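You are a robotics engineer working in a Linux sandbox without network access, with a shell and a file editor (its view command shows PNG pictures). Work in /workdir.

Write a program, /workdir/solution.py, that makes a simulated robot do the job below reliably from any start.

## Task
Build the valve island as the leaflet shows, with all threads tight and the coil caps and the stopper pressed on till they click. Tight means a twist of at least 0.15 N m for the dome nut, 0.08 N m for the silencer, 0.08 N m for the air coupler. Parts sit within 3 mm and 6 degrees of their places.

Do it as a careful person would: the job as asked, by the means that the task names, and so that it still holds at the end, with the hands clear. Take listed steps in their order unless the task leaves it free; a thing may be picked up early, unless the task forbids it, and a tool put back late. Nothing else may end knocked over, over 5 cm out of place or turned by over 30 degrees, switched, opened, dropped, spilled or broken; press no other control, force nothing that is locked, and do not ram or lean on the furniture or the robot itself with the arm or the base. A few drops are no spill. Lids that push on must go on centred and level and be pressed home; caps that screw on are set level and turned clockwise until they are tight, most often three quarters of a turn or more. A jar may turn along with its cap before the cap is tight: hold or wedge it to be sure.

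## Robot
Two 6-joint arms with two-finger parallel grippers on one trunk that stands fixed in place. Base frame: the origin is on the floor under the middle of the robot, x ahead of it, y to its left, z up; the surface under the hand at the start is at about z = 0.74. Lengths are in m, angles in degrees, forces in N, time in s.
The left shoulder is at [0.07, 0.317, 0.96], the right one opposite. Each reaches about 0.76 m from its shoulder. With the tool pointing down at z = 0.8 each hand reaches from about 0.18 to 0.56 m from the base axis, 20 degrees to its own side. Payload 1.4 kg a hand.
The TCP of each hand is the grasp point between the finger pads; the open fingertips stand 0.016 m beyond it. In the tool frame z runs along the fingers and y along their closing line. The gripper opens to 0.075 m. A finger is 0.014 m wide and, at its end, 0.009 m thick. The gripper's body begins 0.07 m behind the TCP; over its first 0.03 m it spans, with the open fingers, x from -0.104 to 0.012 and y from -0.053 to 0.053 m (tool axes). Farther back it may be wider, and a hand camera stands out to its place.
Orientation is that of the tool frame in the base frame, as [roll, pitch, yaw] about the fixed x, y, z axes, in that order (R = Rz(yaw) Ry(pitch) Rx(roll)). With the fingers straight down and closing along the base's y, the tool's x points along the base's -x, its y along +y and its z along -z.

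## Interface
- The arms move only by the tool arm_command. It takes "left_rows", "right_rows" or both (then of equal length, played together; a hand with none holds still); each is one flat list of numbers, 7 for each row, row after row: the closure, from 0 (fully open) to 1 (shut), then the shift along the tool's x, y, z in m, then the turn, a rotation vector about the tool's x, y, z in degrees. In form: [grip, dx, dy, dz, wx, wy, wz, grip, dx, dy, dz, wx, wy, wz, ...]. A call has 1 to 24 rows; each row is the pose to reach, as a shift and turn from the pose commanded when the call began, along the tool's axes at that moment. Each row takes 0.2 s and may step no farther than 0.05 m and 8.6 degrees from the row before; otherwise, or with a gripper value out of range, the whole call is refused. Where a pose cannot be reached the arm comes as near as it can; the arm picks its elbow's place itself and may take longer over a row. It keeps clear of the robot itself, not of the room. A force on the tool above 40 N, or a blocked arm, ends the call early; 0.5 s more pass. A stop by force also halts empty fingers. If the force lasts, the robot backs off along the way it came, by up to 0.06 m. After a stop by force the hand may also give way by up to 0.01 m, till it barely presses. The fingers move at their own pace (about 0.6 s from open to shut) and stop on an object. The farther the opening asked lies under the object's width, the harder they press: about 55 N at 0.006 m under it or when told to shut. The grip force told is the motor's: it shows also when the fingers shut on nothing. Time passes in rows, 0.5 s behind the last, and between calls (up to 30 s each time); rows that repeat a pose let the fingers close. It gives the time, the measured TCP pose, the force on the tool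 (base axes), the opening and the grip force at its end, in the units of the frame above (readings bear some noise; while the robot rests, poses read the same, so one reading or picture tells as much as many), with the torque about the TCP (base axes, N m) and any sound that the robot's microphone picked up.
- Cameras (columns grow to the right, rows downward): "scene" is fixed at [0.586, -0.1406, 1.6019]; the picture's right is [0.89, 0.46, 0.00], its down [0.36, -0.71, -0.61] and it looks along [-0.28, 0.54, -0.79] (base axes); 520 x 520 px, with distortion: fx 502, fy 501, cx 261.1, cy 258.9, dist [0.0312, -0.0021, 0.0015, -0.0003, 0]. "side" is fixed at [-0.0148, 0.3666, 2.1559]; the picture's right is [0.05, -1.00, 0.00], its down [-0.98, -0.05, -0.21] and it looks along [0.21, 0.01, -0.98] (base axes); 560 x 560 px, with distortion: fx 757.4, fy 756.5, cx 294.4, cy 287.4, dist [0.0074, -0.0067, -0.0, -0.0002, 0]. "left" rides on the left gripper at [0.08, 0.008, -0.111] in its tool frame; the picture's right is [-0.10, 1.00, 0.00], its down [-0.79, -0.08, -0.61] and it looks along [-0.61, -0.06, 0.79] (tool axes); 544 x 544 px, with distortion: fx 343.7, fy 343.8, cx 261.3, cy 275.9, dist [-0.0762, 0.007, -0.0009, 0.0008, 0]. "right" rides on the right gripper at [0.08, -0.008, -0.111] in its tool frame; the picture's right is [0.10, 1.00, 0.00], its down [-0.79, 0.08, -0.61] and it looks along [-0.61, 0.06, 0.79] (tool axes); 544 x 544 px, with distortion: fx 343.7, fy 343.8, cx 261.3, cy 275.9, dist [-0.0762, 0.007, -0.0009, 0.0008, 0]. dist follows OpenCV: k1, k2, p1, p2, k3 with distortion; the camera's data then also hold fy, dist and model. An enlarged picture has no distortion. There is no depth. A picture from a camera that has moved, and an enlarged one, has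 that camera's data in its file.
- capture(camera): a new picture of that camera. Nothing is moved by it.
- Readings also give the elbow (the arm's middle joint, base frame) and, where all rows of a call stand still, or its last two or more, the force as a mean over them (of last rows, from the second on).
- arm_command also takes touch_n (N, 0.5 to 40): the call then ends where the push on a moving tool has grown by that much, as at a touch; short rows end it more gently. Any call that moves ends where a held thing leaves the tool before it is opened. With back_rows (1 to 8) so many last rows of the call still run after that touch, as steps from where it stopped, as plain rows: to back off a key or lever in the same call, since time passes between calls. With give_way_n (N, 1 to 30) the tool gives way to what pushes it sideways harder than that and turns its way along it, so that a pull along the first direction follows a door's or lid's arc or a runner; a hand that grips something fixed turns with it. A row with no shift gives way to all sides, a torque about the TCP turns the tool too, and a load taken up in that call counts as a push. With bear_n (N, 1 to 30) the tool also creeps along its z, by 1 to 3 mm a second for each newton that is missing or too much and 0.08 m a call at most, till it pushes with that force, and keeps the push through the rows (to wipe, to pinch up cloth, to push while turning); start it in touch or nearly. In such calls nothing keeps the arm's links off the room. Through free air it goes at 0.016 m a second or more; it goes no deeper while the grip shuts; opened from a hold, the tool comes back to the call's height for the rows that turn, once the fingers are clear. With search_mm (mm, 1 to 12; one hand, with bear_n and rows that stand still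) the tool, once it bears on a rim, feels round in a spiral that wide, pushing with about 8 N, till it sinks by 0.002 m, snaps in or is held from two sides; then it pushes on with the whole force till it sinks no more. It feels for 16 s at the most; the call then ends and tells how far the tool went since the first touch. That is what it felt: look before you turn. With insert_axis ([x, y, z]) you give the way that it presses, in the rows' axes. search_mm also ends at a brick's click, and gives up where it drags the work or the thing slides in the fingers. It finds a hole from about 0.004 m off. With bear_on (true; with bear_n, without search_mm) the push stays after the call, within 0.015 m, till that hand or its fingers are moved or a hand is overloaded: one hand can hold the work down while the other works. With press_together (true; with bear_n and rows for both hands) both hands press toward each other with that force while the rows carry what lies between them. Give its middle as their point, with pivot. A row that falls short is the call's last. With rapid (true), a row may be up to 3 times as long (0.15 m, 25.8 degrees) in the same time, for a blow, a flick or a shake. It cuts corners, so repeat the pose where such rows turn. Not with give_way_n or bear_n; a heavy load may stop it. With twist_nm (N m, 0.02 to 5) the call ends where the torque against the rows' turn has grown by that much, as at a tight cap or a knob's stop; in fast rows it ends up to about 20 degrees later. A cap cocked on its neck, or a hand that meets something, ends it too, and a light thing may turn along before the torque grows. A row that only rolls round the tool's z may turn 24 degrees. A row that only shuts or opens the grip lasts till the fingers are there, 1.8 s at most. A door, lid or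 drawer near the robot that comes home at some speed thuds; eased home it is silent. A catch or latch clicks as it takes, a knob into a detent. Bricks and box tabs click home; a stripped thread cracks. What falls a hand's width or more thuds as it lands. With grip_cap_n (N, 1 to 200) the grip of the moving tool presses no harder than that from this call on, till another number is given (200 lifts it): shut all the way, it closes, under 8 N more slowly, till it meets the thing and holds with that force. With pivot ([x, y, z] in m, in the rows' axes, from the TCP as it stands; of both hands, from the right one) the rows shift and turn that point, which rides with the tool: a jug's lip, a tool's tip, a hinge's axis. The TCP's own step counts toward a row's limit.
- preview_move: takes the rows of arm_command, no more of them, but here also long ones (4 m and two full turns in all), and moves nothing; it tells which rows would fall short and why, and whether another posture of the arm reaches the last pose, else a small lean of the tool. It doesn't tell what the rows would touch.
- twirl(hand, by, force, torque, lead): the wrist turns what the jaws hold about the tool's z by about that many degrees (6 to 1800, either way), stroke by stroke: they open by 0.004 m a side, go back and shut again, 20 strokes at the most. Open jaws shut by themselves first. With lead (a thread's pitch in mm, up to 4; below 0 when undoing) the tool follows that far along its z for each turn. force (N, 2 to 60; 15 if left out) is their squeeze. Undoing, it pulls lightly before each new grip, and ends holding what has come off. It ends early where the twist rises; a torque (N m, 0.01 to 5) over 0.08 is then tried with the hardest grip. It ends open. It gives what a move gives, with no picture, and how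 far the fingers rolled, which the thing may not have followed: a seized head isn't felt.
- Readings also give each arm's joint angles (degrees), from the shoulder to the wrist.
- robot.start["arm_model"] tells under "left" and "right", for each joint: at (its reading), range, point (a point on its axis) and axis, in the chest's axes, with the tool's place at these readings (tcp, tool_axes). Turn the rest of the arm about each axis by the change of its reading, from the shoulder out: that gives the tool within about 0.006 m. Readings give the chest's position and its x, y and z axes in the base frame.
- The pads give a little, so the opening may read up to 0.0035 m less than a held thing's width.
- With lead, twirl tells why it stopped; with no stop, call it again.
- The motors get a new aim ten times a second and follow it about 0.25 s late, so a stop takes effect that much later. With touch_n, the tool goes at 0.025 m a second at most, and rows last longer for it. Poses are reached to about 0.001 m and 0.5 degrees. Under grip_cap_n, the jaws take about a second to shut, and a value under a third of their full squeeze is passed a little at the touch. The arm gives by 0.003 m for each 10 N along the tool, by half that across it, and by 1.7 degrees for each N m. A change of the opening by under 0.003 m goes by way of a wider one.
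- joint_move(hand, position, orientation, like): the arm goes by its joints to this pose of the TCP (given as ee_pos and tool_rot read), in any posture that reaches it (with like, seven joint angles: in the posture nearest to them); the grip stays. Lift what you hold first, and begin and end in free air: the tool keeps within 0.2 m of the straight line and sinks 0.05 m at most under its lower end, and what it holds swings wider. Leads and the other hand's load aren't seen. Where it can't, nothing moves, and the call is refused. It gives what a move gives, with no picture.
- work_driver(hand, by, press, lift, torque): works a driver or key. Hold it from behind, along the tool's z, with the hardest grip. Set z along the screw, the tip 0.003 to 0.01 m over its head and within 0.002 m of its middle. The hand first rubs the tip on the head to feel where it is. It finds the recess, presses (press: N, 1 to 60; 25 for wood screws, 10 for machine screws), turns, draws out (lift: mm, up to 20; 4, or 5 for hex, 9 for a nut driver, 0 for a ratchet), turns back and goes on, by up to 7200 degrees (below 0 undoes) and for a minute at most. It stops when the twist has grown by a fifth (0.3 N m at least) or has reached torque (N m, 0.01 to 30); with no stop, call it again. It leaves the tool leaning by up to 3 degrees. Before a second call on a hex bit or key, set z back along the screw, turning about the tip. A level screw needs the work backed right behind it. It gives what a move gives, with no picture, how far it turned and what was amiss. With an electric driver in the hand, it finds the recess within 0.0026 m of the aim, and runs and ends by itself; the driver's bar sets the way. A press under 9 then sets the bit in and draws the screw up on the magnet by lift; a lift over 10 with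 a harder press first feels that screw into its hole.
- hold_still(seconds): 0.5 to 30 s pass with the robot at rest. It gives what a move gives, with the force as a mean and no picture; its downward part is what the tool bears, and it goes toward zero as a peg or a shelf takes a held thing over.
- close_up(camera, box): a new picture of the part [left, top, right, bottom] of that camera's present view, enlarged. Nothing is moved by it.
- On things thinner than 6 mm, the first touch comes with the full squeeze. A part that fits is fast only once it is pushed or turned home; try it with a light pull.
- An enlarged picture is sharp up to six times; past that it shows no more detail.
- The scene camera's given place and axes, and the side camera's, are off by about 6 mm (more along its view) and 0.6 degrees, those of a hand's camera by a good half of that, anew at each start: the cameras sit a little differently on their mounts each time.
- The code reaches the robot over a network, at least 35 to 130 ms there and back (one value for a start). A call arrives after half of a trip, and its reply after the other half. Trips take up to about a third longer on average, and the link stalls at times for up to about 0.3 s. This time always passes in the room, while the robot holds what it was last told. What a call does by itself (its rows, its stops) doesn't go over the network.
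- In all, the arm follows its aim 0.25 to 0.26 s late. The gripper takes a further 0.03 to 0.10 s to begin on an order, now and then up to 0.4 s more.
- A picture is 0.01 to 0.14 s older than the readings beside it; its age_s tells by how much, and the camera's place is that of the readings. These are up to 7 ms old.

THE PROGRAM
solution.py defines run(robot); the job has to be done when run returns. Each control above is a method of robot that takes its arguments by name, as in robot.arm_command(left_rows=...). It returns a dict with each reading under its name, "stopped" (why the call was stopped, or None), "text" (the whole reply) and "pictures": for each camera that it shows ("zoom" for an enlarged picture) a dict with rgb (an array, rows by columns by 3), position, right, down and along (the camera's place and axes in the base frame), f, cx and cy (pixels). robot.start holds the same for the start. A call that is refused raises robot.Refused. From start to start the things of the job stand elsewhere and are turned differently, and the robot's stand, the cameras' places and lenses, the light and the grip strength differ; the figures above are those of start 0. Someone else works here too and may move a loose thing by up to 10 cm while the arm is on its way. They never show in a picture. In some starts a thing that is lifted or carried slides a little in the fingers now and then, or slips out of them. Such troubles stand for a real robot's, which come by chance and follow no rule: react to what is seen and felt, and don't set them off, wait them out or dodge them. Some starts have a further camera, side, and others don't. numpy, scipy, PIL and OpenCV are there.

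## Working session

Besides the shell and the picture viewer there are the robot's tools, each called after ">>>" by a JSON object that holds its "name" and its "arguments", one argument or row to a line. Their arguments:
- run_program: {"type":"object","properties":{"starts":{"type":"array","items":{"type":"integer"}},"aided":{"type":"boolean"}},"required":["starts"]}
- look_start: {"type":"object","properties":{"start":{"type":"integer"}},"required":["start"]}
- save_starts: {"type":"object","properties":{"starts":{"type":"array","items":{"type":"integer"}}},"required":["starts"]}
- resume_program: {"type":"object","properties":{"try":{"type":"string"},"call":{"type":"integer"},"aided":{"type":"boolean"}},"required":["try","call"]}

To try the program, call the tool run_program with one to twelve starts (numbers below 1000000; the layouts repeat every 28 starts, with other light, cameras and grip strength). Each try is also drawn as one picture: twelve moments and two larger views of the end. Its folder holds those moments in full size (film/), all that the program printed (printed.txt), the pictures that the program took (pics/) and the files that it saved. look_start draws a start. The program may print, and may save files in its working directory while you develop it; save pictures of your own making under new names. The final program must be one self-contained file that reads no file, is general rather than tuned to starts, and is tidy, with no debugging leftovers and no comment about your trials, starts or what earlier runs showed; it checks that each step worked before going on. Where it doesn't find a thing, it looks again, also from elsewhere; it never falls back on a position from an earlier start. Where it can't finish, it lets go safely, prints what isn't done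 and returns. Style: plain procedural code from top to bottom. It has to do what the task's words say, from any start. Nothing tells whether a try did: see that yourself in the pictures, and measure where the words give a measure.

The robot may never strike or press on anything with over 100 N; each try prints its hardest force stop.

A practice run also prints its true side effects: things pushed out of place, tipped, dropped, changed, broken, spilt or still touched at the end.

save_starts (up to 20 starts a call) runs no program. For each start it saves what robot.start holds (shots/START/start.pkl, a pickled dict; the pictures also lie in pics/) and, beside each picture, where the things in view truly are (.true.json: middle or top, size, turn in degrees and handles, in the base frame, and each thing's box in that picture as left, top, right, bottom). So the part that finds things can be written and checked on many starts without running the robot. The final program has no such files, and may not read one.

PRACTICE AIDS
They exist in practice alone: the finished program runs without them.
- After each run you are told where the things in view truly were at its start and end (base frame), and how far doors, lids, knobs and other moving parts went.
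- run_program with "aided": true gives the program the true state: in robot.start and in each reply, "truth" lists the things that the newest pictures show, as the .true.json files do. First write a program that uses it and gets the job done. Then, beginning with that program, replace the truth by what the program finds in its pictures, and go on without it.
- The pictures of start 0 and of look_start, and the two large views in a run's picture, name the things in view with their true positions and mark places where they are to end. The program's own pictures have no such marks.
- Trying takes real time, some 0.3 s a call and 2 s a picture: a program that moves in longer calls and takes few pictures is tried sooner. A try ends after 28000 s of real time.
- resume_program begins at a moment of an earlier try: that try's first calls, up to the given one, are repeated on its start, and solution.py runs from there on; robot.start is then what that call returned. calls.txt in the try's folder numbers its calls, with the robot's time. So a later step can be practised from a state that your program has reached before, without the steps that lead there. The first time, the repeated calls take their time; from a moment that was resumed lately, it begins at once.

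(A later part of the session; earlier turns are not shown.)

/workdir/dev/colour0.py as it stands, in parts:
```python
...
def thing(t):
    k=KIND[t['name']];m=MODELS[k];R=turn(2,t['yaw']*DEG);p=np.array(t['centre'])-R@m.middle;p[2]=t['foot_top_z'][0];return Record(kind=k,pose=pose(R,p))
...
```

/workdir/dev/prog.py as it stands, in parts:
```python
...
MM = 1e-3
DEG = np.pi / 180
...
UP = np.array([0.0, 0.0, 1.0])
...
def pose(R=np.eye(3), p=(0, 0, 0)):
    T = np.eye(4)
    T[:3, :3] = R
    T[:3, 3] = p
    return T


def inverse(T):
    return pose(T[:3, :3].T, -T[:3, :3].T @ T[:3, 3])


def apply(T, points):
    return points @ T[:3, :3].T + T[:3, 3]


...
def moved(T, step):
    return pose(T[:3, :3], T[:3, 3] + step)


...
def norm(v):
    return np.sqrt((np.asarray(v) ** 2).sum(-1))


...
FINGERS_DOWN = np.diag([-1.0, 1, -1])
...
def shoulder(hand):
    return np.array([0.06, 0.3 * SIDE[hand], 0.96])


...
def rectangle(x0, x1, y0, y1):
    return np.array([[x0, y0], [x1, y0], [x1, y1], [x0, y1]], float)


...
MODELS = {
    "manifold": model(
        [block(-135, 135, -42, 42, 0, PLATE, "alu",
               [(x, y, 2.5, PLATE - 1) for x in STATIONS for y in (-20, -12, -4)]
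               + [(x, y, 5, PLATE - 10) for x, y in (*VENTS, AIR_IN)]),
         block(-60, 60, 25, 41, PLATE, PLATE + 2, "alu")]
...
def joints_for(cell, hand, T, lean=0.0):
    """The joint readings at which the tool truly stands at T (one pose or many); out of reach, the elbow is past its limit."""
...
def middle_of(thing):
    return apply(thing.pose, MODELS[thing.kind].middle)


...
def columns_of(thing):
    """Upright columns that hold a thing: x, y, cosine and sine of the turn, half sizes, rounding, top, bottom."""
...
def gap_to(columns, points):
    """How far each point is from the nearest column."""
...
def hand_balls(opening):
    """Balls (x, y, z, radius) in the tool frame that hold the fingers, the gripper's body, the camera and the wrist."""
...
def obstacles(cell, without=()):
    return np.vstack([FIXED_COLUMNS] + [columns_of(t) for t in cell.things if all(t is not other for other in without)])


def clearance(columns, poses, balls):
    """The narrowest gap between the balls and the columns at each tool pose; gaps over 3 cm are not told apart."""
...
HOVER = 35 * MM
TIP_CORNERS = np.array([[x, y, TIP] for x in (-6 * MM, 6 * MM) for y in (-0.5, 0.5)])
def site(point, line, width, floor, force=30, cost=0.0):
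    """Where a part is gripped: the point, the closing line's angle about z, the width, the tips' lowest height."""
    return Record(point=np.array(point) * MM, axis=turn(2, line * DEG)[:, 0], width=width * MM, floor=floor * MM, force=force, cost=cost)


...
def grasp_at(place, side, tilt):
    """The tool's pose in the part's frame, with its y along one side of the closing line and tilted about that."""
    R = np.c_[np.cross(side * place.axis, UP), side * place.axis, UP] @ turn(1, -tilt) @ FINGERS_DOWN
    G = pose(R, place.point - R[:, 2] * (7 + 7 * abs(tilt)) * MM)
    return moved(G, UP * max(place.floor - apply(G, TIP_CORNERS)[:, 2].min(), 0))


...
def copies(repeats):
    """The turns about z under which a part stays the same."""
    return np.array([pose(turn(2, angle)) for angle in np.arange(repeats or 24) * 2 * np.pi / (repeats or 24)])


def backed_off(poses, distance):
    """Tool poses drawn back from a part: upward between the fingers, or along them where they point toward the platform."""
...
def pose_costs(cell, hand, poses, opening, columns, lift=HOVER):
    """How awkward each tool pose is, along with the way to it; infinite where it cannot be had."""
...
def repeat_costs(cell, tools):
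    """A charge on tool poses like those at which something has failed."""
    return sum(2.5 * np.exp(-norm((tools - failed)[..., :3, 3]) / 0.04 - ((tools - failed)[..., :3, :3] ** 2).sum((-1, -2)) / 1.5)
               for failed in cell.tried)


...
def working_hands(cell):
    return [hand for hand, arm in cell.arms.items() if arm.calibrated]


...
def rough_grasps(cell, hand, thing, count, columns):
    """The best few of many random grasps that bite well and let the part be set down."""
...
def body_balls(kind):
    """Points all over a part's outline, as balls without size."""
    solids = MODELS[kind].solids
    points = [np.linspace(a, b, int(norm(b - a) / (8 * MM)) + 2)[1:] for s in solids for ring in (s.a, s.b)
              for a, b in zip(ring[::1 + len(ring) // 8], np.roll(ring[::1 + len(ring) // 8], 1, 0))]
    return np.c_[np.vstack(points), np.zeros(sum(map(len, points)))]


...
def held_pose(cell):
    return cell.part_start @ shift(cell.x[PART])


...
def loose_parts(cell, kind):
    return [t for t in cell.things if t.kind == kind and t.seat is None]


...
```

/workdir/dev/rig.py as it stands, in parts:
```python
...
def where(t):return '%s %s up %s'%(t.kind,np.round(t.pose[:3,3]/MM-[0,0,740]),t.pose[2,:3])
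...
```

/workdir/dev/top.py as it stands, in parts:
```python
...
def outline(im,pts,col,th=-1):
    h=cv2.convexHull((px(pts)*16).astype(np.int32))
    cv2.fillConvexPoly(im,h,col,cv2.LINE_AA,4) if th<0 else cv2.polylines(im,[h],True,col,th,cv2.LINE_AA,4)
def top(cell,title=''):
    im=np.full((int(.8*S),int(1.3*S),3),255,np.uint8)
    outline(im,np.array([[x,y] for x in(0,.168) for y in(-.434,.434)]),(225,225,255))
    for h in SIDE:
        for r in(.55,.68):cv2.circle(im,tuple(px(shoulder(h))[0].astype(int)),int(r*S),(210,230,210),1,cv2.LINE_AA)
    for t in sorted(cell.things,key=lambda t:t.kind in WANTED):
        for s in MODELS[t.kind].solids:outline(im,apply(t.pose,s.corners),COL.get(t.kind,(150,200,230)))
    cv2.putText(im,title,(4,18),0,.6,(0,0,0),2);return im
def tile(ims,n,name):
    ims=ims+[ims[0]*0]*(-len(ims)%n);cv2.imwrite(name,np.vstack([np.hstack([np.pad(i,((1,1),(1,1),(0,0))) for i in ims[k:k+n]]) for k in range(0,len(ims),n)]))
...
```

```bash
cd /workdir; cat > src/k_pushing.py <<'E'


# ---------------------------------------------------------------- pushing a part to where it can be gripped
#
# The pusher is the end of the shut fingers or, for a longer reach, the end of the bar, held aslope.

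STRANDED = 11
BLIND_SPOTS = np.array([[0.13, 0.34], [0.13, -0.34]])
FINGER_END = TIP_CORNERS * [1, 0.01, 1]
BAR_END = np.c_[rectangle(73, 89, -8, 8), np.zeros(4)] * MM
BAR_GRASPS = [Record(site=place, tool=grasp_at(place, side, tilt * DEG), opening=place.width, cost=4 + place.cost + abs(tilt) / 40)
              for place in (site((-x, 0, 4), 90, 16, 1, 55, x / 40) for x in (0, 25, 48)) for side in (1, -1) for tilt in (-20, 0, 20, 35, 47)]


def stranded(cell, thing, columns):
    """Whether a part lies so that there is no fair grasp on it."""
    return not any(grasp.cost < STRANDED for count in (1500, 12000, 40000) for hand in working_hands(cell)
                   for grasp in rough_grasps(cell, hand, thing, count, columns))


def push_ways(cell, thing, columns):
    """The shifts that take a part, without meeting anything, to where it is easier to grip, and what each gains."""
    ways = copies(36)[:, :3, 0] * np.arange(0, 0.111, 0.01)[:, None, None]
    places = middle_of(thing) + ways
    gaps = gap_to(columns, apply(thing.pose, body_balls(thing.kind)[:, :3]) + ways[:, :, None]).min(-1)
    reach = np.min([norm((places - shoulder(hand))[..., :2]) for hand in working_hands(cell)], 0)
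    blind = norm(places[..., None, :2] - BLIND_SPOTS).min(-1)
    costs = ((np.maximum(reach - 0.6, 0) / 0.03) ** 2 + 20 * np.exp(-(blind / 0.085) ** 2) + np.maximum(0.22 - places[..., 0], 0) / 0.015
             + 8 * np.exp(-np.maximum(gaps, 0) / 0.015) + (norm(ways) / 0.06) ** 2)
    x, y, _ = np.moveaxis(apply(inverse(cell.bench), places), -1, 0)
    good = (np.minimum.accumulate(gaps) > min(gaps[0, 0] - MM, 6 * MM)) & (abs(x) < 0.52) & (y > -0.14) & (costs < costs[0] - 2)
    return ways[good], (costs[0] - costs)[good]


def lifted_off(poses, load):
    """Tool poses drawn up from those of a push; a held bar is also drawn back along itself."""
    if not len(load):
        return backed_off(poses, HOVER)
    poses, outward = poses.copy(), poses[..., :3, :3] @ load[norm(load).argmax(), :3]
    poses[..., :3, 3] += 20 * MM * UP - 35 * MM * outward / norm(outward)[..., None]
    return poses


def best_push(cell, hand, thing, pushes, grip, count):
    """The best of some random pushes with the fingers, or with the bar if grip gives its pose in the tool frame."""
    random, columns = cell.random, obstacles(cell, [thing] + ([] if grip is None else loose_parts(cell, "bar")))
    end = FINGER_END if grip is None else apply(grip, BAR_END)
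    load = np.zeros((0, 4)) if grip is None else np.c_[apply(grip, body_balls("bar")[:, :3]), body_balls("bar")[:, 3]]
    k = random.integers(len(pushes.ways), size=count)
    ahead, askew = pushes.ways[k] / norm(pushes.ways[k])[:, None], random.normal(0, 25 if thing.kind == "gasket" else 9, count) * DEG
    headings = np.arctan2(ahead[:, 1], ahead[:, 0]) + askew + random.integers(4, size=count) * np.pi / 2
    angles = np.c_[headings, random.uniform([-55, -25], [35, 25], (count, 2)) * DEG]
    R = Rotation.from_euler("ZYX", angles).as_matrix() @ FINGERS_DOWN
    corners, middle = apply(thing.pose, MODELS[thing.kind].corners), middle_of(thing)
    run_up = random.uniform(6 * MM, 20 * MM, count)
    starts = np.tile(np.eye(4), (count, 1, 1))
    starts[:, :3, :3] = R
    starts[:, :3, 3] = middle + ahead * (((corners - middle) @ ahead.T).min(0) - 8 * MM - run_up)[:, None] - R @ end.mean(0)
    level = corners[:, 2].min() + min(np.ptp(corners[:, 2]) / 3, 5 * MM) - 2.5 * MM
    starts[:, 2, 3] = level - (R[:, 2] @ end.T).min(1)
    stops = starts.copy()
    stops[:, :3, 3] += pushes.ways[k] + ahead * run_up[:, None]
    costs = 6 * abs(np.sin(2 * askew)) * (0.3 if thing.kind == "gasket" else 1) + 2 * abs(angles[:, 2]) + run_up / 0.02 - pushes.gains[k]
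    if grip is not None:
        slope = -(R @ grip[:3, 0])[:, 2]
        costs += np.where((slope > 0.05) & (slope < 0.6) & ((R @ grip[:3, 0] * ahead).sum(1) > -0.25), 3 * slope, np.inf)
    for poses, near in ((starts, np.vstack([columns, columns_of(thing)])), (stops, columns)):
        good = np.isfinite(costs)
        costs[good] += pose_costs(cell, hand, poses[good], 0 if grip is None else 16 * MM, near)
    pusher = np.vstack([load, hand_balls(0 if grip is None else 16 * MM)])
    stages = [(starts, np.vstack([columns, columns_of(thing)])), (lifted_off(starts, load), columns), (lifted_off(stops, load), columns)]
    for poses, near in stages + [(starts + (stops - starts) * share, columns) for share in (0.25, 0.5, 0.75, 1)]:
        good = np.isfinite(costs)
        gaps = clearance(near, poses[good], pusher)
        costs[good] += np.where(gaps > MM, 1.5 * np.exp(-abs(gaps) / (5 * MM)), np.inf)
    best = costs.argmin()
    return Record(cost=costs[best], hand=hand, start=starts[best], stop=stops[best], load=load, pick=None)


def plan_push(cell, thing):
    """The best push for a part, or None; pick is the plan by which the bar has to be taken for it, if any."""
    bars = [bar for bar in loose_parts(cell, "bar") if bar is not thing]
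    ways, gains = push_ways(cell, thing, obstacles(cell, [thing] + bars * (cell.holder is not None)))
    pushes = Record(ways=ways, gains=gains)
    if not len(ways):
        return None
    if cell.holder is not None:
        plans = [best_push(cell, cell.holder, thing, pushes, held_pose(cell), 6000)]
    else:
        plans = [best_push(cell, hand, thing, pushes, None, 3000) for hand in working_hands(cell)]
        for bar, hand, grasp in itertools.product(bars, working_hands(cell), BAR_GRASPS):
            starts = bar.pose @ copies(2)
            costs = pose_costs(cell, hand, starts @ grasp.tool, 26 * MM, obstacles(cell, [bar])) + repeat_costs(cell, starts @ grasp.tool)
            if costs.min() < 8:
                plans.append(best_push(cell, hand, thing, pushes, inverse(grasp.tool), 1500))
                plans[-1].cost += costs.min() + grasp.cost
                plans[-1].pick = Record(hand=hand, thing=bar, grasp=grasp, start=starts[costs.argmin()])
    return min((plan for plan in plans if plan.cost < np.inf), key=lambda plan: plan.cost, default=None)
E
cat > dev/t.py <<'E'
from top import *
def job(a):
    k,kind,p=a;cell=load(k)
    if kind not in('gasket',):cell.things=[t for t in cell.things if t.kind not in('gasket','valve')]
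    t=min(loose_parts(cell,kind),key=lambda t:norm(t.pose[:2,3]-p));t0=time.time();im=top(cell,str(k));s='%d %s '%(k,kind)
    for i in range(4):
        st=stranded(cell,t,obstacles(cell,[t]));s+=' stranded %d'%st
        if not st and i:break
        P=plan_push(cell,t)
        if P is None:s+=' none';break
        way=(P.stop-P.start)[:3,3];q=joints_for(cell,P.hand,P.start)
        s+='\n   %s cost %.1f way %s tilt %.0f q %s %s'%(P.hand,P.cost,np.round(way[:2]/MM),np.arccos(-P.start[2,2])/DEG,np.round(q/DEG).astype(int),'fingers' if P.pick is None else 'bar x%.0f slope %.0f'%(P.pick.grasp.site.point[0]/MM,-np.arcsin((P.start@inverse(P.pick.grasp.tool))[2,0])/DEG))
        for T,c in((P.start,(0,0,255)),(P.stop,(0,180,0))):
            outline(im,apply(T,P.load[:,:3] if len(P.load) else FINGER_END),c,1);outline(im,apply(T,hand_balls(0.016)[:,:3]),c,1)
        t.pose=moved(t.pose,way*(1-.013/norm(way)))
    return s+' %.0fs'%(time.time()-t0),im
from multiprocessing import Pool
R=Pool(2).map(job,[(0,'nut',(.165,.327)),(2,'gasket',(.164,.339)),(14,'nut',(.73,0)),(26,'stopper',(.73,0)),(6,'stopper',(.73,0)),(1,'coupler',(.5,0))])
for r in R:print(r[0])
tile([r[1] for r in R],3,'/workdir/dev/top.png')
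E
cat dev/build.py; time OMP_NUM_THREADS=1 python dev/t.py
```

```text
import glob
def source(): return ''.join(open(f).read() for f in sorted(glob.glob('/workdir/src/*.py')))
def build(path='/workdir/dev/prog.py'): open(path,'w').write(source())
if __name__=='__main__': build()
0 nut  stranded 1
   left cost 8.8 way [ -19. -108.] tilt 23 q [  7  -8 155  13 -10 -24] bar x-48 slope 23 stranded 1
   left cost 8.3 way [  0. -48.] tilt 17 q [-21  27 131  38   6  17] bar x0 slope 6 stranded 0 9s
2 gasket  stranded 1
   left cost 12.2 way [ 18. -49.] tilt 12 q [ 65  28 127  37  -4  13] bar x-25 slope 8 stranded 1
   left cost 9.0 way [  -0. -107.] tilt 22 q [  16    8  136   55   13 -113] bar x-48 slope 36 stranded 1 none 14s
14 nut  stranded 1
   left cost 10.6 way [  0. -43.] tilt 42 q [-13  72  46  26 -21 -51] bar x-25 slope 8 stranded 1 none 2s
26 stopper  stranded 1 none 1s
6 stopper  stranded 1
   right cost 5.0 way [-47.  40.] tilt 39 q [24 75 37 30  0 17] bar x-48 slope 9 stranded 0 1s
1 coupler  stranded 0 none 0s
real	0m14.907s
user	0m26.971s
sys	0m0.607s
```

```bash
cd /workdir; wc -l src/*.py; cat src/k_pushing.py; cat dev/t.py
```

```text
   169 src/a_geometry.py
   156 src/b_shapes.py
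    42 src/c_colours.py
   354 src/d_vision.py
   154 src/e_calibration.py
   164 src/f_motion.py
   264 src/g_finding.py
   213 src/h_looking.py
   348 src/i_routes.py
   321 src/j_grasps.py
   236 src/k_handling.py
    98 src/k_pushing.py
   250 src/l_mounting.py
   171 src/n_job.py
  2940 total


# ---------------------------------------------------------------- pushing a part to where it can be gripped
#
# The pusher is the end of the shut fingers or, for a longer reach, the end of the bar, held aslope.

STRANDED = 11
BLIND_SPOTS = np.array([[0.13, 0.34], [0.13, -0.34]])
FINGER_END = TIP_CORNERS * [1, 0.01, 1]
BAR_END = np.c_[rectangle(73, 89, -8, 8), np.zeros(4)] * MM
BAR_GRASPS = [Record(site=place, tool=grasp_at(place, side, tilt * DEG), opening=place.width, cost=4 + place.cost + abs(tilt) / 40)
              for place in (site((-x, 0, 4), 90, 16, 1, 55, x / 40) for x in (0, 25, 48)) for side in (1, -1) for tilt in (-20, 0, 20, 35, 47)]


def stranded(cell, thing, columns):
    """Whether a part lies so that there is no fair grasp on it."""
    return not any(grasp.cost < STRANDED for count in (1500, 12000, 40000) for hand in working_hands(cell)
                   for grasp in rough_grasps(cell, hand, thing, count, columns))


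def push_ways(cell, thing, columns):
    """The shifts that take a part, without meeting anything, to where it is easier to grip, and what each gains."""
    ways = copies(36)[:, :3, 0] * np.arange(0, 0.111, 0.01)[:, None, None]
    places = middle_of(thing) + ways
    gaps = gap_to(columns, apply(thing.pose, body_balls(thing.kind)[:, :3]) + ways[:, :, None]).min(-1)
    reach = np.min([norm((places - shoulder(hand))[..., :2]) for hand in working_hands(cell)], 0)
    blind = norm(places[..., None, :2] - BLIND_SPOTS).min(-1)
    costs = ((np.maximum(reach - 0.6, 0) / 0.03) ** 2 + 20 * np.exp(-(blind / 0.085) ** 2) + np.maximum(0.22 - places[..., 0], 0) / 0.015
             + 8 * np.exp(-np.maximum(gaps, 0) / 0.015) + (norm(ways) / 0.06) ** 2)
    x, y, _ = np.moveaxis(apply(inverse(cell.bench), places), -1, 0)
    good = (np.minimum.accumulate(gaps) > min(gaps[0, 0] - MM, 6 * MM)) & (abs(x) < 0.52) & (y > -0.14) & (costs < costs[0] - 2)
    return ways[good], (costs[0] - costs)[good]


def lifted_off(poses, load):
    """Tool poses drawn up from those of a push; a held bar is also drawn back along itself."""
    if not len(load):
        return backed_off(poses, HOVER)
    poses, outward = poses.copy(), poses[..., :3, :3] @ load[norm(load).argmax(), :3]
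    poses[..., :3, 3] += 20 * MM * UP - 35 * MM * outward / norm(outward)[..., None]
    return poses


def best_push(cell, hand, thing, pushes, grip, count):
    """The best of some random pushes with the fingers, or with the bar if grip gives its pose in the tool frame."""
    random, columns = cell.random, obstacles(cell, [thing] + ([] if grip is None else loose_parts(cell, "bar")))
    end = FINGER_END if grip is None else apply(grip, BAR_END)
    load = np.zeros((0, 4)) if grip is None else np.c_[apply(grip, body_balls("bar")[:, :3]), body_balls("bar")[:, 3]]
    k = random.integers(len(pushes.ways), size=count)
    ahead, askew = pushes.ways[k] / norm(pushes.ways[k])[:, None], random.normal(0, 25 if thing.kind == "gasket" else 9, count) * DEG
    headings = np.arctan2(ahead[:, 1], ahead[:, 0]) + askew + random.integers(4, size=count) * np.pi / 2
    angles = np.c_[headings, random.uniform([-55, -25], [35, 25], (count, 2)) * DEG]
    R = Rotation.from_euler("ZYX", angles).as_matrix() @ FINGERS_DOWN
    corners, middle = apply(thing.pose, MODELS[thing.kind].corners), middle_of(thing)
    run_up = random.uniform(6 * MM, 20 * MM, count)
    starts = np.tile(np.eye(4), (count, 1, 1))
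    starts[:, :3, :3] = R
    starts[:, :3, 3] = middle + ahead * (((corners - middle) @ ahead.T).min(0) - 8 * MM - run_up)[:, None] - R @ end.mean(0)
    level = corners[:, 2].min() + min(np.ptp(corners[:, 2]) / 3, 5 * MM) - 2.5 * MM
    starts[:, 2, 3] = level - (R[:, 2] @ end.T).min(1)
    stops = starts.copy()
    stops[:, :3, 3] += pushes.ways[k] + ahead * run_up[:, None]
    costs = 6 * abs(np.sin(2 * askew)) * (0.3 if thing.kind == "gasket" else 1) + 2 * abs(angles[:, 2]) + run_up / 0.02 - pushes.gains[k]
    if grip is not None:
        slope = -(R @ grip[:3, 0])[:, 2]
        costs += np.where((slope > 0.05) & (slope < 0.6) & ((R @ grip[:3, 0] * ahead).sum(1) > -0.25), 3 * slope, np.inf)
    for poses, near in ((starts, np.vstack([columns, columns_of(thing)])), (stops, columns)):
        good = np.isfinite(costs)
        costs[good] += pose_costs(cell, hand, poses[good], 0 if grip is None else 16 * MM, near)
    pusher = np.vstack([load, hand_balls(0 if grip is None else 16 * MM)])
    stages = [(starts, np.vstack([columns, columns_of(thing)])), (lifted_off(starts, load), columns), (lifted_off(stops, load), columns)]
    for poses, near in stages + [(starts + (stops - starts) * share, columns) for share in (0.25, 0.5, 0.75, 1)]:
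        good = np.isfinite(costs)
        gaps = clearance(near, poses[good], pusher)
        costs[good] += np.where(gaps > MM, 1.5 * np.exp(-abs(gaps) / (5 * MM)), np.inf)
    best = costs.argmin()
    return Record(cost=costs[best], hand=hand, start=starts[best], stop=stops[best], load=load, pick=None)


def plan_push(cell, thing):
    """The best push for a part, or None; pick is the plan by which the bar has to be taken for it, if any."""
    bars = [bar for bar in loose_parts(cell, "bar") if bar is not thing]
    ways, gains = push_ways(cell, thing, obstacles(cell, [thing] + bars * (cell.holder is not None)))
    pushes = Record(ways=ways, gains=gains)
    if not len(ways):
        return None
    if cell.holder is not None:
        plans = [best_push(cell, cell.holder, thing, pushes, held_pose(cell), 6000)]
    else:
        plans = [best_push(cell, hand, thing, pushes, None, 3000) for hand in working_hands(cell)]
        for bar, hand, grasp in itertools.product(bars, working_hands(cell), BAR_GRASPS):
            starts = bar.pose @ copies(2)
            costs = pose_costs(cell, hand, starts @ grasp.tool, 26 * MM, obstacles(cell, [bar])) + repeat_costs(cell, starts @ grasp.tool)
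            if costs.min() < 8:
                plans.append(best_push(cell, hand, thing, pushes, inverse(grasp.tool), 1500))
                plans[-1].cost += costs.min() + grasp.cost
                plans[-1].pick = Record(hand=hand, thing=bar, grasp=grasp, start=starts[costs.argmin()])
    return min((plan for plan in plans if plan.cost < np.inf), key=lambda plan: plan.cost, default=None)
from top import *
def job(a):
    k,kind,p=a;cell=load(k)
    if kind not in('gasket',):cell.things=[t for t in cell.things if t.kind not in('gasket','valve')]
    t=min(loose_parts(cell,kind),key=lambda t:norm(t.pose[:2,3]-p));t0=time.time();im=top(cell,str(k));s='%d %s '%(k,kind)
    for i in range(4):
        st=stranded(cell,t,obstacles(cell,[t]));s+=' stranded %d'%st
        if not st and i:break
        P=plan_push(cell,t)
        if P is None:s+=' none';break
        way=(P.stop-P.start)[:3,3];q=joints_for(cell,P.hand,P.start)
        s+='\n   %s cost %.1f way %s tilt %.0f q %s %s'%(P.hand,P.cost,np.round(way[:2]/MM),np.arccos(-P.start[2,2])/DEG,np.round(q/DEG).astype(int),'fingers' if P.pick is None else 'bar x%.0f slope %.0f'%(P.pick.grasp.site.point[0]/MM,-np.arcsin((P.start@inverse(P.pick.grasp.tool))[2,0])/DEG))
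        for T,c in((P.start,(0,0,255)),(P.stop,(0,180,0))):
            outline(im,apply(T,P.load[:,:3] if len(P.load) else FINGER_END),c,1);outline(im,apply(T,hand_balls(0.016)[:,:3]),c,1)
        t.pose=moved(t.pose,way*(1-.013/norm(way)))
    return s+' %.0fs'%(time.time()-t0),im
from multiprocessing import Pool
R=Pool(2).map(job,[(0,'nut',(.165,.327)),(2,'gasket',(.164,.339)),(14,'nut',(.73,0)),(26,'stopper',(.73,0)),(6,'stopper',(.73,0)),(1,'coupler',(.5,0))])
for r in R:print(r[0])
tile([r[1] for r in R],3,'/workdir/dev/top.png')
```

```bash
cd /workdir; cat src/j_grasps.py
```

```text
# ---------------------------------------------------------------- choosing grasps
#
# A part goes to its seat in one grasp where that suits both ends. Otherwise it is taken
# in any way that works, and set down upright on a free spot from which a good grasp is open.

TIP = 16 * MM
HOVER = 35 * MM
TIP_CORNERS = np.array([[x, y, TIP] for x in (-6 * MM, 6 * MM) for y in (-0.5, 0.5)])


def site(point, line, width, floor, force=30, cost=0.0):
    """Where a part is gripped: the point, the closing line's angle about z, the width, the tips' lowest height."""
    return Record(point=np.array(point) * MM, axis=turn(2, line * DEG)[:, 0], width=width * MM, floor=floor * MM, force=force, cost=cost)


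SITES = {
    "gasket": [site((0, 0, 1.5), 90, 48, 0, 20), site((0, 0, 1.5), 0, 24, 0, 20, 1.0)],
    "valve": [site((0, 3, 21), 0, 22, 10)],
    "bar": [site((0, 0, 4), 90, 16, 1, 40)],
    "nut": [site((0, 0, 5.5), 90, 10, 3.5)],
    "coil": [site((0, 0, 18), 0, 22, 9)],
    "cap": [site((0, 0, 7), 0, 18, 2.5)],
    "silencer": [site((0, 0, 11), 90, 17, 9)],
    "coupler": [site((0, 0, 31), 0, 21.8, 20)],
    "stopper": [site((0, 0, 21), 0, 15, 16)],
}
TILT_COST = {"gasket": 4, "valve": 1, "bar": 3, "nut": 6, "coil": 1, "cap": 2, "silencer": 6, "coupler": 6, "stopper": 2}


def grasp_at(place, side, tilt):
    """The tool's pose in the part's frame, with its y along one side of the closing line and tilted about that."""
    R = np.c_[np.cross(side * place.axis, UP), side * place.axis, UP] @ turn(1, -tilt) @ FINGERS_DOWN
    G = pose(R, place.point - R[:, 2] * (7 + 7 * abs(tilt)) * MM)
    return moved(G, UP * max(place.floor - apply(G, TIP_CORNERS)[:, 2].min(), 0))


GRASPS = {kind: [Record(site=place, tool=grasp_at(place, side, tilt), opening=place.width, cost=place.cost + TILT_COST[kind] * abs(tilt))
                 for place in places for side in (1, -1)[:1 + (MODELS[kind].symmetry == 1)] for tilt in np.array([-22, -12, 0, 12, 25, 35]) * DEG]
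          for kind, places in SITES.items()}


def copies(repeats):
    """The turns about z under which a part stays the same."""
    return np.array([pose(turn(2, angle)) for angle in np.arange(repeats or 24) * 2 * np.pi / (repeats or 24)])


def backed_off(poses, distance):
    """Tool poses drawn back from a part: upward between the fingers, or along them where they point toward the platform."""
    back, line = -poses[..., :3, 2], poses[..., :3, 1]
    upward = UP - line * line[..., 2:] * (abs(line[..., 2:]) > 0.15)
    near = (poses[..., 0, 3] < 0.21) & (abs(poses[..., 1, 3]) < 0.48) & (back[..., 0] > 0)
    poses = poses.copy()
    poses[..., :3, 3] += distance * np.where(near[..., None], back, upward / norm(upward)[..., None])
    return poses


def table_gaps(poses, balls):
    """The hand's room over the table at each pose; the fingertips may touch it."""
    return np.where(above_table(poses, balls * [1, 1, 1, 0]) > -3 * MM, above_table(poses, balls[balls[:, 2] < -0.015]) + 2 * MM, -1)


def pose_costs(cell, hand, poses, opening, columns, lift=HOVER):
    """How awkward each tool pose is, along with the way to it; infinite where it cannot be had."""
    balls = hand_balls(opening)
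    q, above = joints_for(cell, hand, poses), joints_for(cell, hand, backed_off(poses, lift))
    room = np.minimum(room_in_joints(q), room_in_joints(above))
    good = np.flatnonzero((room > 0) & (q[:, 0] * SIDE[hand] > -80 * DEG))
    gaps = np.full(len(poses), -1.0)
    gaps[good] = table_gaps(poses[good], balls)
    good = np.flatnonzero(gaps > -1.5 * MM)
    gaps[good] = np.minimum(gaps[good], clearance(columns, poses[good], balls))
    near = (gaps > -1.5 * MM) & (poses[:, 0, 3] < 0.36)
    gaps[near] = np.minimum(gaps[near], np.minimum(gap_to_itself(hand, q[near]), gap_to_itself(hand, above[near])) / 2)
    good = gaps > -1.5 * MM
    costs = np.full(len(poses), np.inf)
    costs[good] = (3 * np.exp(-gaps[good] / (3 * MM)) + 3 * np.exp(-room[good] / (8 * DEG)) + 0.15 * q[good, 5] ** 2
                   + 1.2 * np.exp((cell.arms[hand].easy_elbow - np.minimum(q, above)[good, 2]) / (12 * DEG)))
    return costs


def mixed_costs(cell, hand, tools, openings, columns, lift=HOVER):
    """The costs of tool poses whose openings differ along the first axis."""
    openings = np.round(np.asarray(openings) / (2 * MM)) * 2 * MM
    costs = np.empty(tools.shape[:-2])
    for opening in np.unique(openings):
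        some = openings == opening
        costs[some] = pose_costs(cell, hand, tools[some].reshape(-1, 4, 4), opening, columns, lift).reshape(costs[some].shape)
    return costs


def grasp_costs(cell, hand, kind, poses, margin, columns, lift=HOVER):
    """The cost of the hand's pose for each good grasp (rows) with the part at each pose (columns), and those poses."""
    tools = poses @ np.array([grasp.tool for grasp in GRASPS[kind]])[:, None]
    return mixed_costs(cell, hand, tools, [grasp.opening + 2 * margin for grasp in GRASPS[kind]], columns, lift), tools


def repeat_costs(cell, tools):
    """A charge on tool poses like those at which something has failed."""
    return sum(2.5 * np.exp(-norm((tools - failed)[..., :3, 3]) / 0.04 - ((tools - failed)[..., :3, :3] ** 2).sum((-1, -2)) / 1.5)
               for failed in cell.tried)


def going_costs(cell, hand, tools):
    """What it costs to go and grip at some tool poses."""
    return 0.3 * norm(joints_for(cell, hand, tools) - cell.arms[hand].q) + repeat_costs(cell, tools)


def seating_costs(cell, hand, seat, columns):
    """The cost of each good grasp at a seat, and the part's best pose there in the manifold's frame."""
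    poses = seat.pose @ copies(ROUND if seat.kind in THREADED else MODELS[seat.kind].symmetry)
    costs, tools = grasp_costs(cell, hand, seat.kind, manifold_pose(cell) @ poses, 2.5 * MM, columns, seat.entry + 30 * MM)
    costs += repeat_costs(cell, tools)
    if seat.kind in THREADED:
        costs = np.mean([np.roll(costs, k, 1) for k in range(5)], 0)
    return costs.min(1) + [grasp.cost for grasp in GRASPS[seat.kind]], poses[costs.argmin(1)]


def working_hands(cell):
    return [hand for hand, arm in cell.arms.items() if arm.calibrated]


def plan_direct(cell, thing, seat):
    """The best single grasp from a part's place to its seat."""
    columns, starts = obstacles(cell, [thing]), thing.pose @ copies(MODELS[thing.kind].symmetry)
    plans = []
    for hand in working_hands(cell):
        costs, tools = grasp_costs(cell, hand, thing.kind, starts, 5 * MM, columns)
        back, goals = seating_costs(cell, hand, seat, columns)
        costs += going_costs(cell, hand, tools) + back[:, None]
        k, copy = np.unravel_index(costs.argmin(), costs.shape)
        plans.append(Record(cost=costs.min(), hand=hand, thing=thing, grasp=GRASPS[thing.kind][k], start=starts[copy], seat=goals[k]))
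    return min(plans, key=lambda plan: plan.cost)


# ---------------------------------------------------------------- moving a part to a better place

SKIN_STEP = 2 * MM
RELAY_COST = 2.5
LYING_COST = 25


def skin_of(shape):
    """Points all over a part's outside; for each the closing line through it, and the part's width and middle along that."""
    counts = np.ceil(np.ptp(shape.corners, axis=0) / SKIN_STEP - 0.1)
    grid = np.stack(np.meshgrid(*[np.arange(n) - (n - 1) / 2 for n in counts]), -1).reshape(-1, 3) * SKIN_STEP + shape.middle
    points, axes = [], []
    for solid in shape.solids:
        heights = grid @ solid.normals.T - solid.offsets
        k, face = np.nonzero((heights > -SKIN_STEP) & (heights.max(1, keepdims=True) <= 0))
        normals = solid.normals[face]
        on_face = grid[k] - normals * heights[k, face][:, None]
        bare = np.all([((on_face + 0.3 * MM * normals) @ s.normals.T - s.offsets).max(1) > 0 for s in shape.solids], 0)
        bare &= (on_face @ solid.normals.T - solid.offsets).max(1) < 0.01 * MM
        points += list(on_face[bare])
        axes += [n if abs(n[2]) > 0.99 else n * [1, 1, 0] / norm(n[:2]) for n in normals[bare]]
    points, axes = np.array(points), np.array(axes)
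    spans = [((points - p) @ axis)[norm(np.cross(points - p, axis)) < 2.5 * MM] for p, axis in zip(points, axes)]
    low, high = np.array([[span.min(), span.max()] for span in spans]).T
    return Record(points=points, axes=axes, widths=high - low, middles=points + axes * (low + high)[:, None] / 2, centre=points.mean(0))


SKINS = {kind: skin_of(MODELS[kind]) for kind in SITES}


def releases_of(kind):
    """The attitudes in which a part may be let go, those in which it then settles, and what each costs."""
    shape, centre = MODELS[kind], SKINS[kind].centre
    foot = shape.corners[shape.corners[:, 2] < 0.5 * MM] - centre
    ways = [(np.eye(4), np.eye(4), 0.0)]
    for way, share in itertools.product(copies(12)[:, :3, 0], (0.4, 0.7, 1)):
        edge = (foot @ way).max()
        lean = share * min(0.7 * np.arctan2(edge, centre[2]), np.arcsin(min(8 * MM / edge, 1)))
        ways.append((resting(shape, UP * np.cos(lean) - way * np.sin(lean)), np.eye(4), 4 * share ** 2))
    for copy, up in itertools.product(copies(shape.symmetry or 12), shape.lying):
        rest = resting(shape, copy[:3, :3] @ up)
        ways.append((rest, rest, LYING_COST * (1 - rest[2, 2])))
    return Record(poses=np.array([way[0] for way in ways]), rests=np.array([way[1] for way in ways]), costs=np.array([way[2] for way in ways]))


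RELEASES = {kind: releases_of(kind) for kind in SITES}


def release_costs(kind, tools, opening):
    """The cost of each way to let go (columns) of a part that is held with some tool poses in its frame (rows)."""
    poses = (pose(p=TABLE * UP) @ RELEASES[kind].poses @ tools[:, None]).reshape(-1, 4, 4)
    gaps = np.full(len(poses), -1.0)
    steep = poses[:, 2, 2] < -0.35
    gaps[steep] = table_gaps(poses[steep], hand_balls(opening + 8 * MM))
    costs = np.where(gaps > 0, 3 * np.exp(-abs(gaps) / (4 * MM)) + 2 * (1 + poses[:, 2, 2]), np.inf)
    return costs.reshape(len(tools), -1) + RELEASES[kind].costs


def strew_grasps(random, thing, count):
    """Random tool poses round a part that keep the fingertips over its support; some stand askew to the faces they grip."""
    skin, T = SKINS[thing.kind], thing.pose
    k = random.choice(np.flatnonzero((abs(skin.axes @ T[2, :3]) < 0.6) & (abs(skin.widths - 0.029) < 0.023)), count)
    R = Rotation.from_euler("ZYX", random.uniform([-180, -68, -45], [180, 48, 45], (count, 3)), degrees=True).as_matrix() @ FINGERS_DOWN
    axes = skin.axes[k] @ T[:3, :3].T
    turning = np.cross(R[:, :, 1], axes * np.sign((axes * R[:, :, 1]).sum(1))[:, None])
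    turning /= np.sinc(np.arcsin(np.minimum(norm(turning), 1)) / np.pi)[:, None]
    askew = np.minimum(np.clip(random.uniform(-25, 50, count), 0, 42) * DEG, norm(turning))
    rest = turning * (askew / norm(turning))[:, None]
    openings = skin.widths[k] + askew * random.uniform(8 * MM, 26 * MM, count)
    tools, squared = np.tile(np.eye(4), (2, count, 1, 1))
    tools[:, :3, :3] = Rotation.from_rotvec(turning - rest).as_matrix() @ R
    squared[:, :3, :3] = Rotation.from_rotvec(turning).as_matrix() @ R
    middles = apply(T, skin.middles[k])
    tools[:, :3, 3] = middles - (tools[:, :3, :3] @ random.uniform([-3 * MM, 0, 5 * MM], [3 * MM, 0, 14 * MM], (count, 3))[..., None])[..., 0]
    floors = (tools[:, 2, 3] + TIP * tools[:, 2, 2] - 6 * MM * abs(tools[:, 2, 0]) - (openings / 2 + 6 * MM) * abs(tools[:, 2, 1])
              - apply(T, MODELS[thing.kind].corners)[:, 2].min())
    tools[:, :3, 3] += (backed_off(tools, 1.0) - tools)[:, :3, 3] * (np.maximum(-floors, 0) / np.sqrt(1 - tools[:, 2, 1] ** 2))[:, None]
    squared[:, :3, 3] = middles + Rotation.from_rotvec(rest).apply(tools[:, :3, 3] - middles)
    return Record(k=k, tools=tools, squared=squared, askew=askew, openings=openings, floors=floors)


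def between_fingers(points, tools, margin):
    """For each tool pose, where points lie along its closing line; zero for those beside the fingers."""
    x, y, z = ((points - tools[:, None, :3, 3]) @ tools[:, :3, :3]).T
    heel = np.interp(z, [-44 * MM, 0, TIP], [-95 * MM, -14 * MM, -6 * MM])
    return (y * ((z < TIP - 0.3 * MM + margin) & (x < 6 * MM + margin) & (x > heel - margin))).T


def rough_grasps(cell, hand, thing, count, columns):
    """The best few of many random grasps that bite well and let the part be set down."""
    skin, many = SKINS[thing.kind], strew_grasps(cell.random, thing, count)
    points, widths, own = apply(thing.pose, skin.points), skin.widths[many.k], inverse(thing.pose)
    lever = norm(np.cross(skin.middles - skin.centre, skin.axes))[many.k]
    costs = (mixed_costs(cell, hand, many.tools, many.openings + 8 * MM, columns) + going_costs(cell, hand, many.tools)
             + 11 * many.askew + 1.5 * (1 + many.tools[:, 2, 2]) + lever / 0.025)
    order, grasps = np.argsort(costs)[:min(np.isfinite(costs).sum(), 1200)], []
    for some in [order[first:first + 100] for first in range(0, len(order), 100)]:
        held, half = between_fingers(points, many.squared[some], 0), widths[some, None] / 2
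        met = held * (between_fingers(points, backed_off(many.tools[some], 1.5 * MM * (thing.kind != "gasket")), 0) != 0)
        area = np.minimum((met > half - MM).sum(1), (met < MM - half).sum(1)) * SKIN_STEP ** 2
        passed = np.max([abs(between_fingers(points, backed_off(many.tools[some], d), 2 * MM)).max(1) for d in (0, 9 * MM)], 0)
        area *= 4 if thing.kind == "gasket" else 1
        good = (area > 10 * MM ** 2) & (abs(held) < half + 1.2 * MM).all(1) & (passed < many.openings[some] / 2 + 1.5 * MM)
        for k, bite in zip(some[good], area[good]):
            place = Record(point=skin.middles[many.k[k]], axis=skin.axes[many.k[k]], width=widths[k],
                           floor=many.floors[k] * (many.floors[k] > MM), force=20 if thing.kind == "gasket" else 50)
            grasp = Record(site=place, tool=own @ many.tools[k], squared=own @ many.squared[k], opening=many.openings[k],
                           cost=costs[k] + 70 * MM ** 2 / bite)
            grasp.promise = grasp.cost + release_costs(thing.kind, grasp.squared[None], place.width).min()
            grasps.append(grasp)
    return sorted((grasp for grasp in grasps if grasp.promise < np.inf), key=lambda grasp: grasp.promise)[:6]


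def free_spots(cell, columns):
    """Poses at a few places amid the things on the table, well apart, with room round them and within easy reach."""
    places = table_places(cell.bench, (-0.42, 0.42), (-0.08, 0.24), 0.015)
    reach = np.array([norm((places - shoulder(hand))[:, :2]) for hand in working_hands(cell)])
    merits = np.minimum(gap_to(columns, places + [0, 0, 2 * MM]), 0.08) - 0.25 * abs(reach - 0.38).min(0)
    merits += 0.015 * (reach.max(0) < 0.5) - (places[:, 0] < 0.25) + 0.005 * cell.random.random(len(places))
    inside = (places[:, :2] @ cell.ground[:, :2].T + cell.ground[:, 2]).max(1) < -0.035
    spots = []
    for place in places[inside][np.argsort(-merits[inside])[:500]]:
        if len(spots) < 9 and all(norm(place - spot) > 0.07 for spot in spots):
            spots.append(place)
    return np.array([pose(p=spot) @ copies(12) for spot in spots])


def body_balls(kind):
    """Points all over a part's outline, as balls without size."""
    solids = MODELS[kind].solids
    points = [np.linspace(a, b, int(norm(b - a) / (8 * MM)) + 2)[1:] for s in solids for ring in (s.a, s.b)
              for a, b in zip(ring[::1 + len(ring) // 8], np.roll(ring[::1 + len(ring) // 8], 1, 0))]
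    return np.c_[np.vstack(points), np.zeros(sum(map(len, points)))]


def onward_costs(cell, seat, spots, columns):
    """What it will cost to bring a part to a seat from each of some upright poses."""
    costs = np.min([(grasp_costs(cell, hand, seat.kind, spots.reshape(-1, 4, 4), 5 * MM, columns)[0]
                     + seating_costs(cell, hand, seat, columns)[0][:, None]).min(0) for hand in working_hands(cell)], 0)
    repeats = MODELS[seat.kind].symmetry or 12
    return np.minimum(np.tile(costs.reshape(len(spots), repeats, -1).min(1), repeats).ravel(), 20)


def plan_release(cell, hand, thing, tool, width, spots, onward, columns):
    """Where to let go of a part that is held with a tool pose in its frame; one that has to lie is laid with its top toward the arm."""
    spots, ways = spots.reshape(-1, 4, 4), RELEASES[thing.kind]
    first = release_costs(thing.kind, tool[None], width)[0]
    best = Record(cost=np.inf)
    for k in np.argsort(first)[:12]:
        if first[k] + onward.min() + 2 < best.cost:
            poses, rests = spots @ ways.poses[k], spots @ ways.rests[k]
            inward = (shoulder(hand) - rests[:, :3, 3]) * [1, 1, 0]
            gaps = clearance(columns, rests, body_balls(thing.kind))
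            costs = (first[k] + pose_costs(cell, hand, poses @ tool, width + 8 * MM, columns) + 2 * norm((poses - thing.pose)[:, :3, 3])
                     + np.where(gaps > 8 * MM, 3 * np.exp(-abs(gaps) / (8 * MM)), np.inf)
                     + np.where(rests[:, 2, 2] > 0.9, onward, onward.min() + 4 - 4 * (rests[:, :3, 2] * inward).sum(1) / norm(inward)))
            if costs.min() < best.cost:
                best = Record(cost=costs.min(), pose=poses[costs.argmin()], rest=rests[costs.argmin()])
    return best


def plan_relay(cell, thing, seat):
    """The best grasp with which to set a part down on a spot from which it can go to its seat."""
    columns = obstacles(cell, [thing])
    spots = free_spots(cell, columns)
    onward = onward_costs(cell, seat, spots, columns)
    best = Record(cost=np.inf)
    for count in (2000, 12000, 60000):
        for hand in working_hands(cell):
            for grasp in rough_grasps(cell, hand, thing, count, columns):
                if RELAY_COST + grasp.promise + onward.min() < best.cost:
                    cost = RELAY_COST + grasp.cost + plan_release(cell, hand, thing, grasp.squared, grasp.site.width, spots, onward, columns).cost
                    best = min(best, Record(cost=cost, hand=hand, thing=thing, grasp=grasp, start=thing.pose, seat=None), key=lambda plan: plan.cost)
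        if best.cost < onward.min() + np.log(count) + 2:
            break
    return best


def plan_move(cell, things, seat):
    """The cheapest next move that brings one of some like parts to a seat or nearer to it, or None."""
    best = min((plan_direct(cell, thing, seat) for thing in things), key=lambda plan: plan.cost)
    for thing in things:
        if best.cost > (RELAY_COST + 4 if best.seat is not None else 14):
            best = min(best, plan_relay(cell, thing, seat), key=lambda plan: plan.cost)
    return best if best.cost < np.inf else None
```

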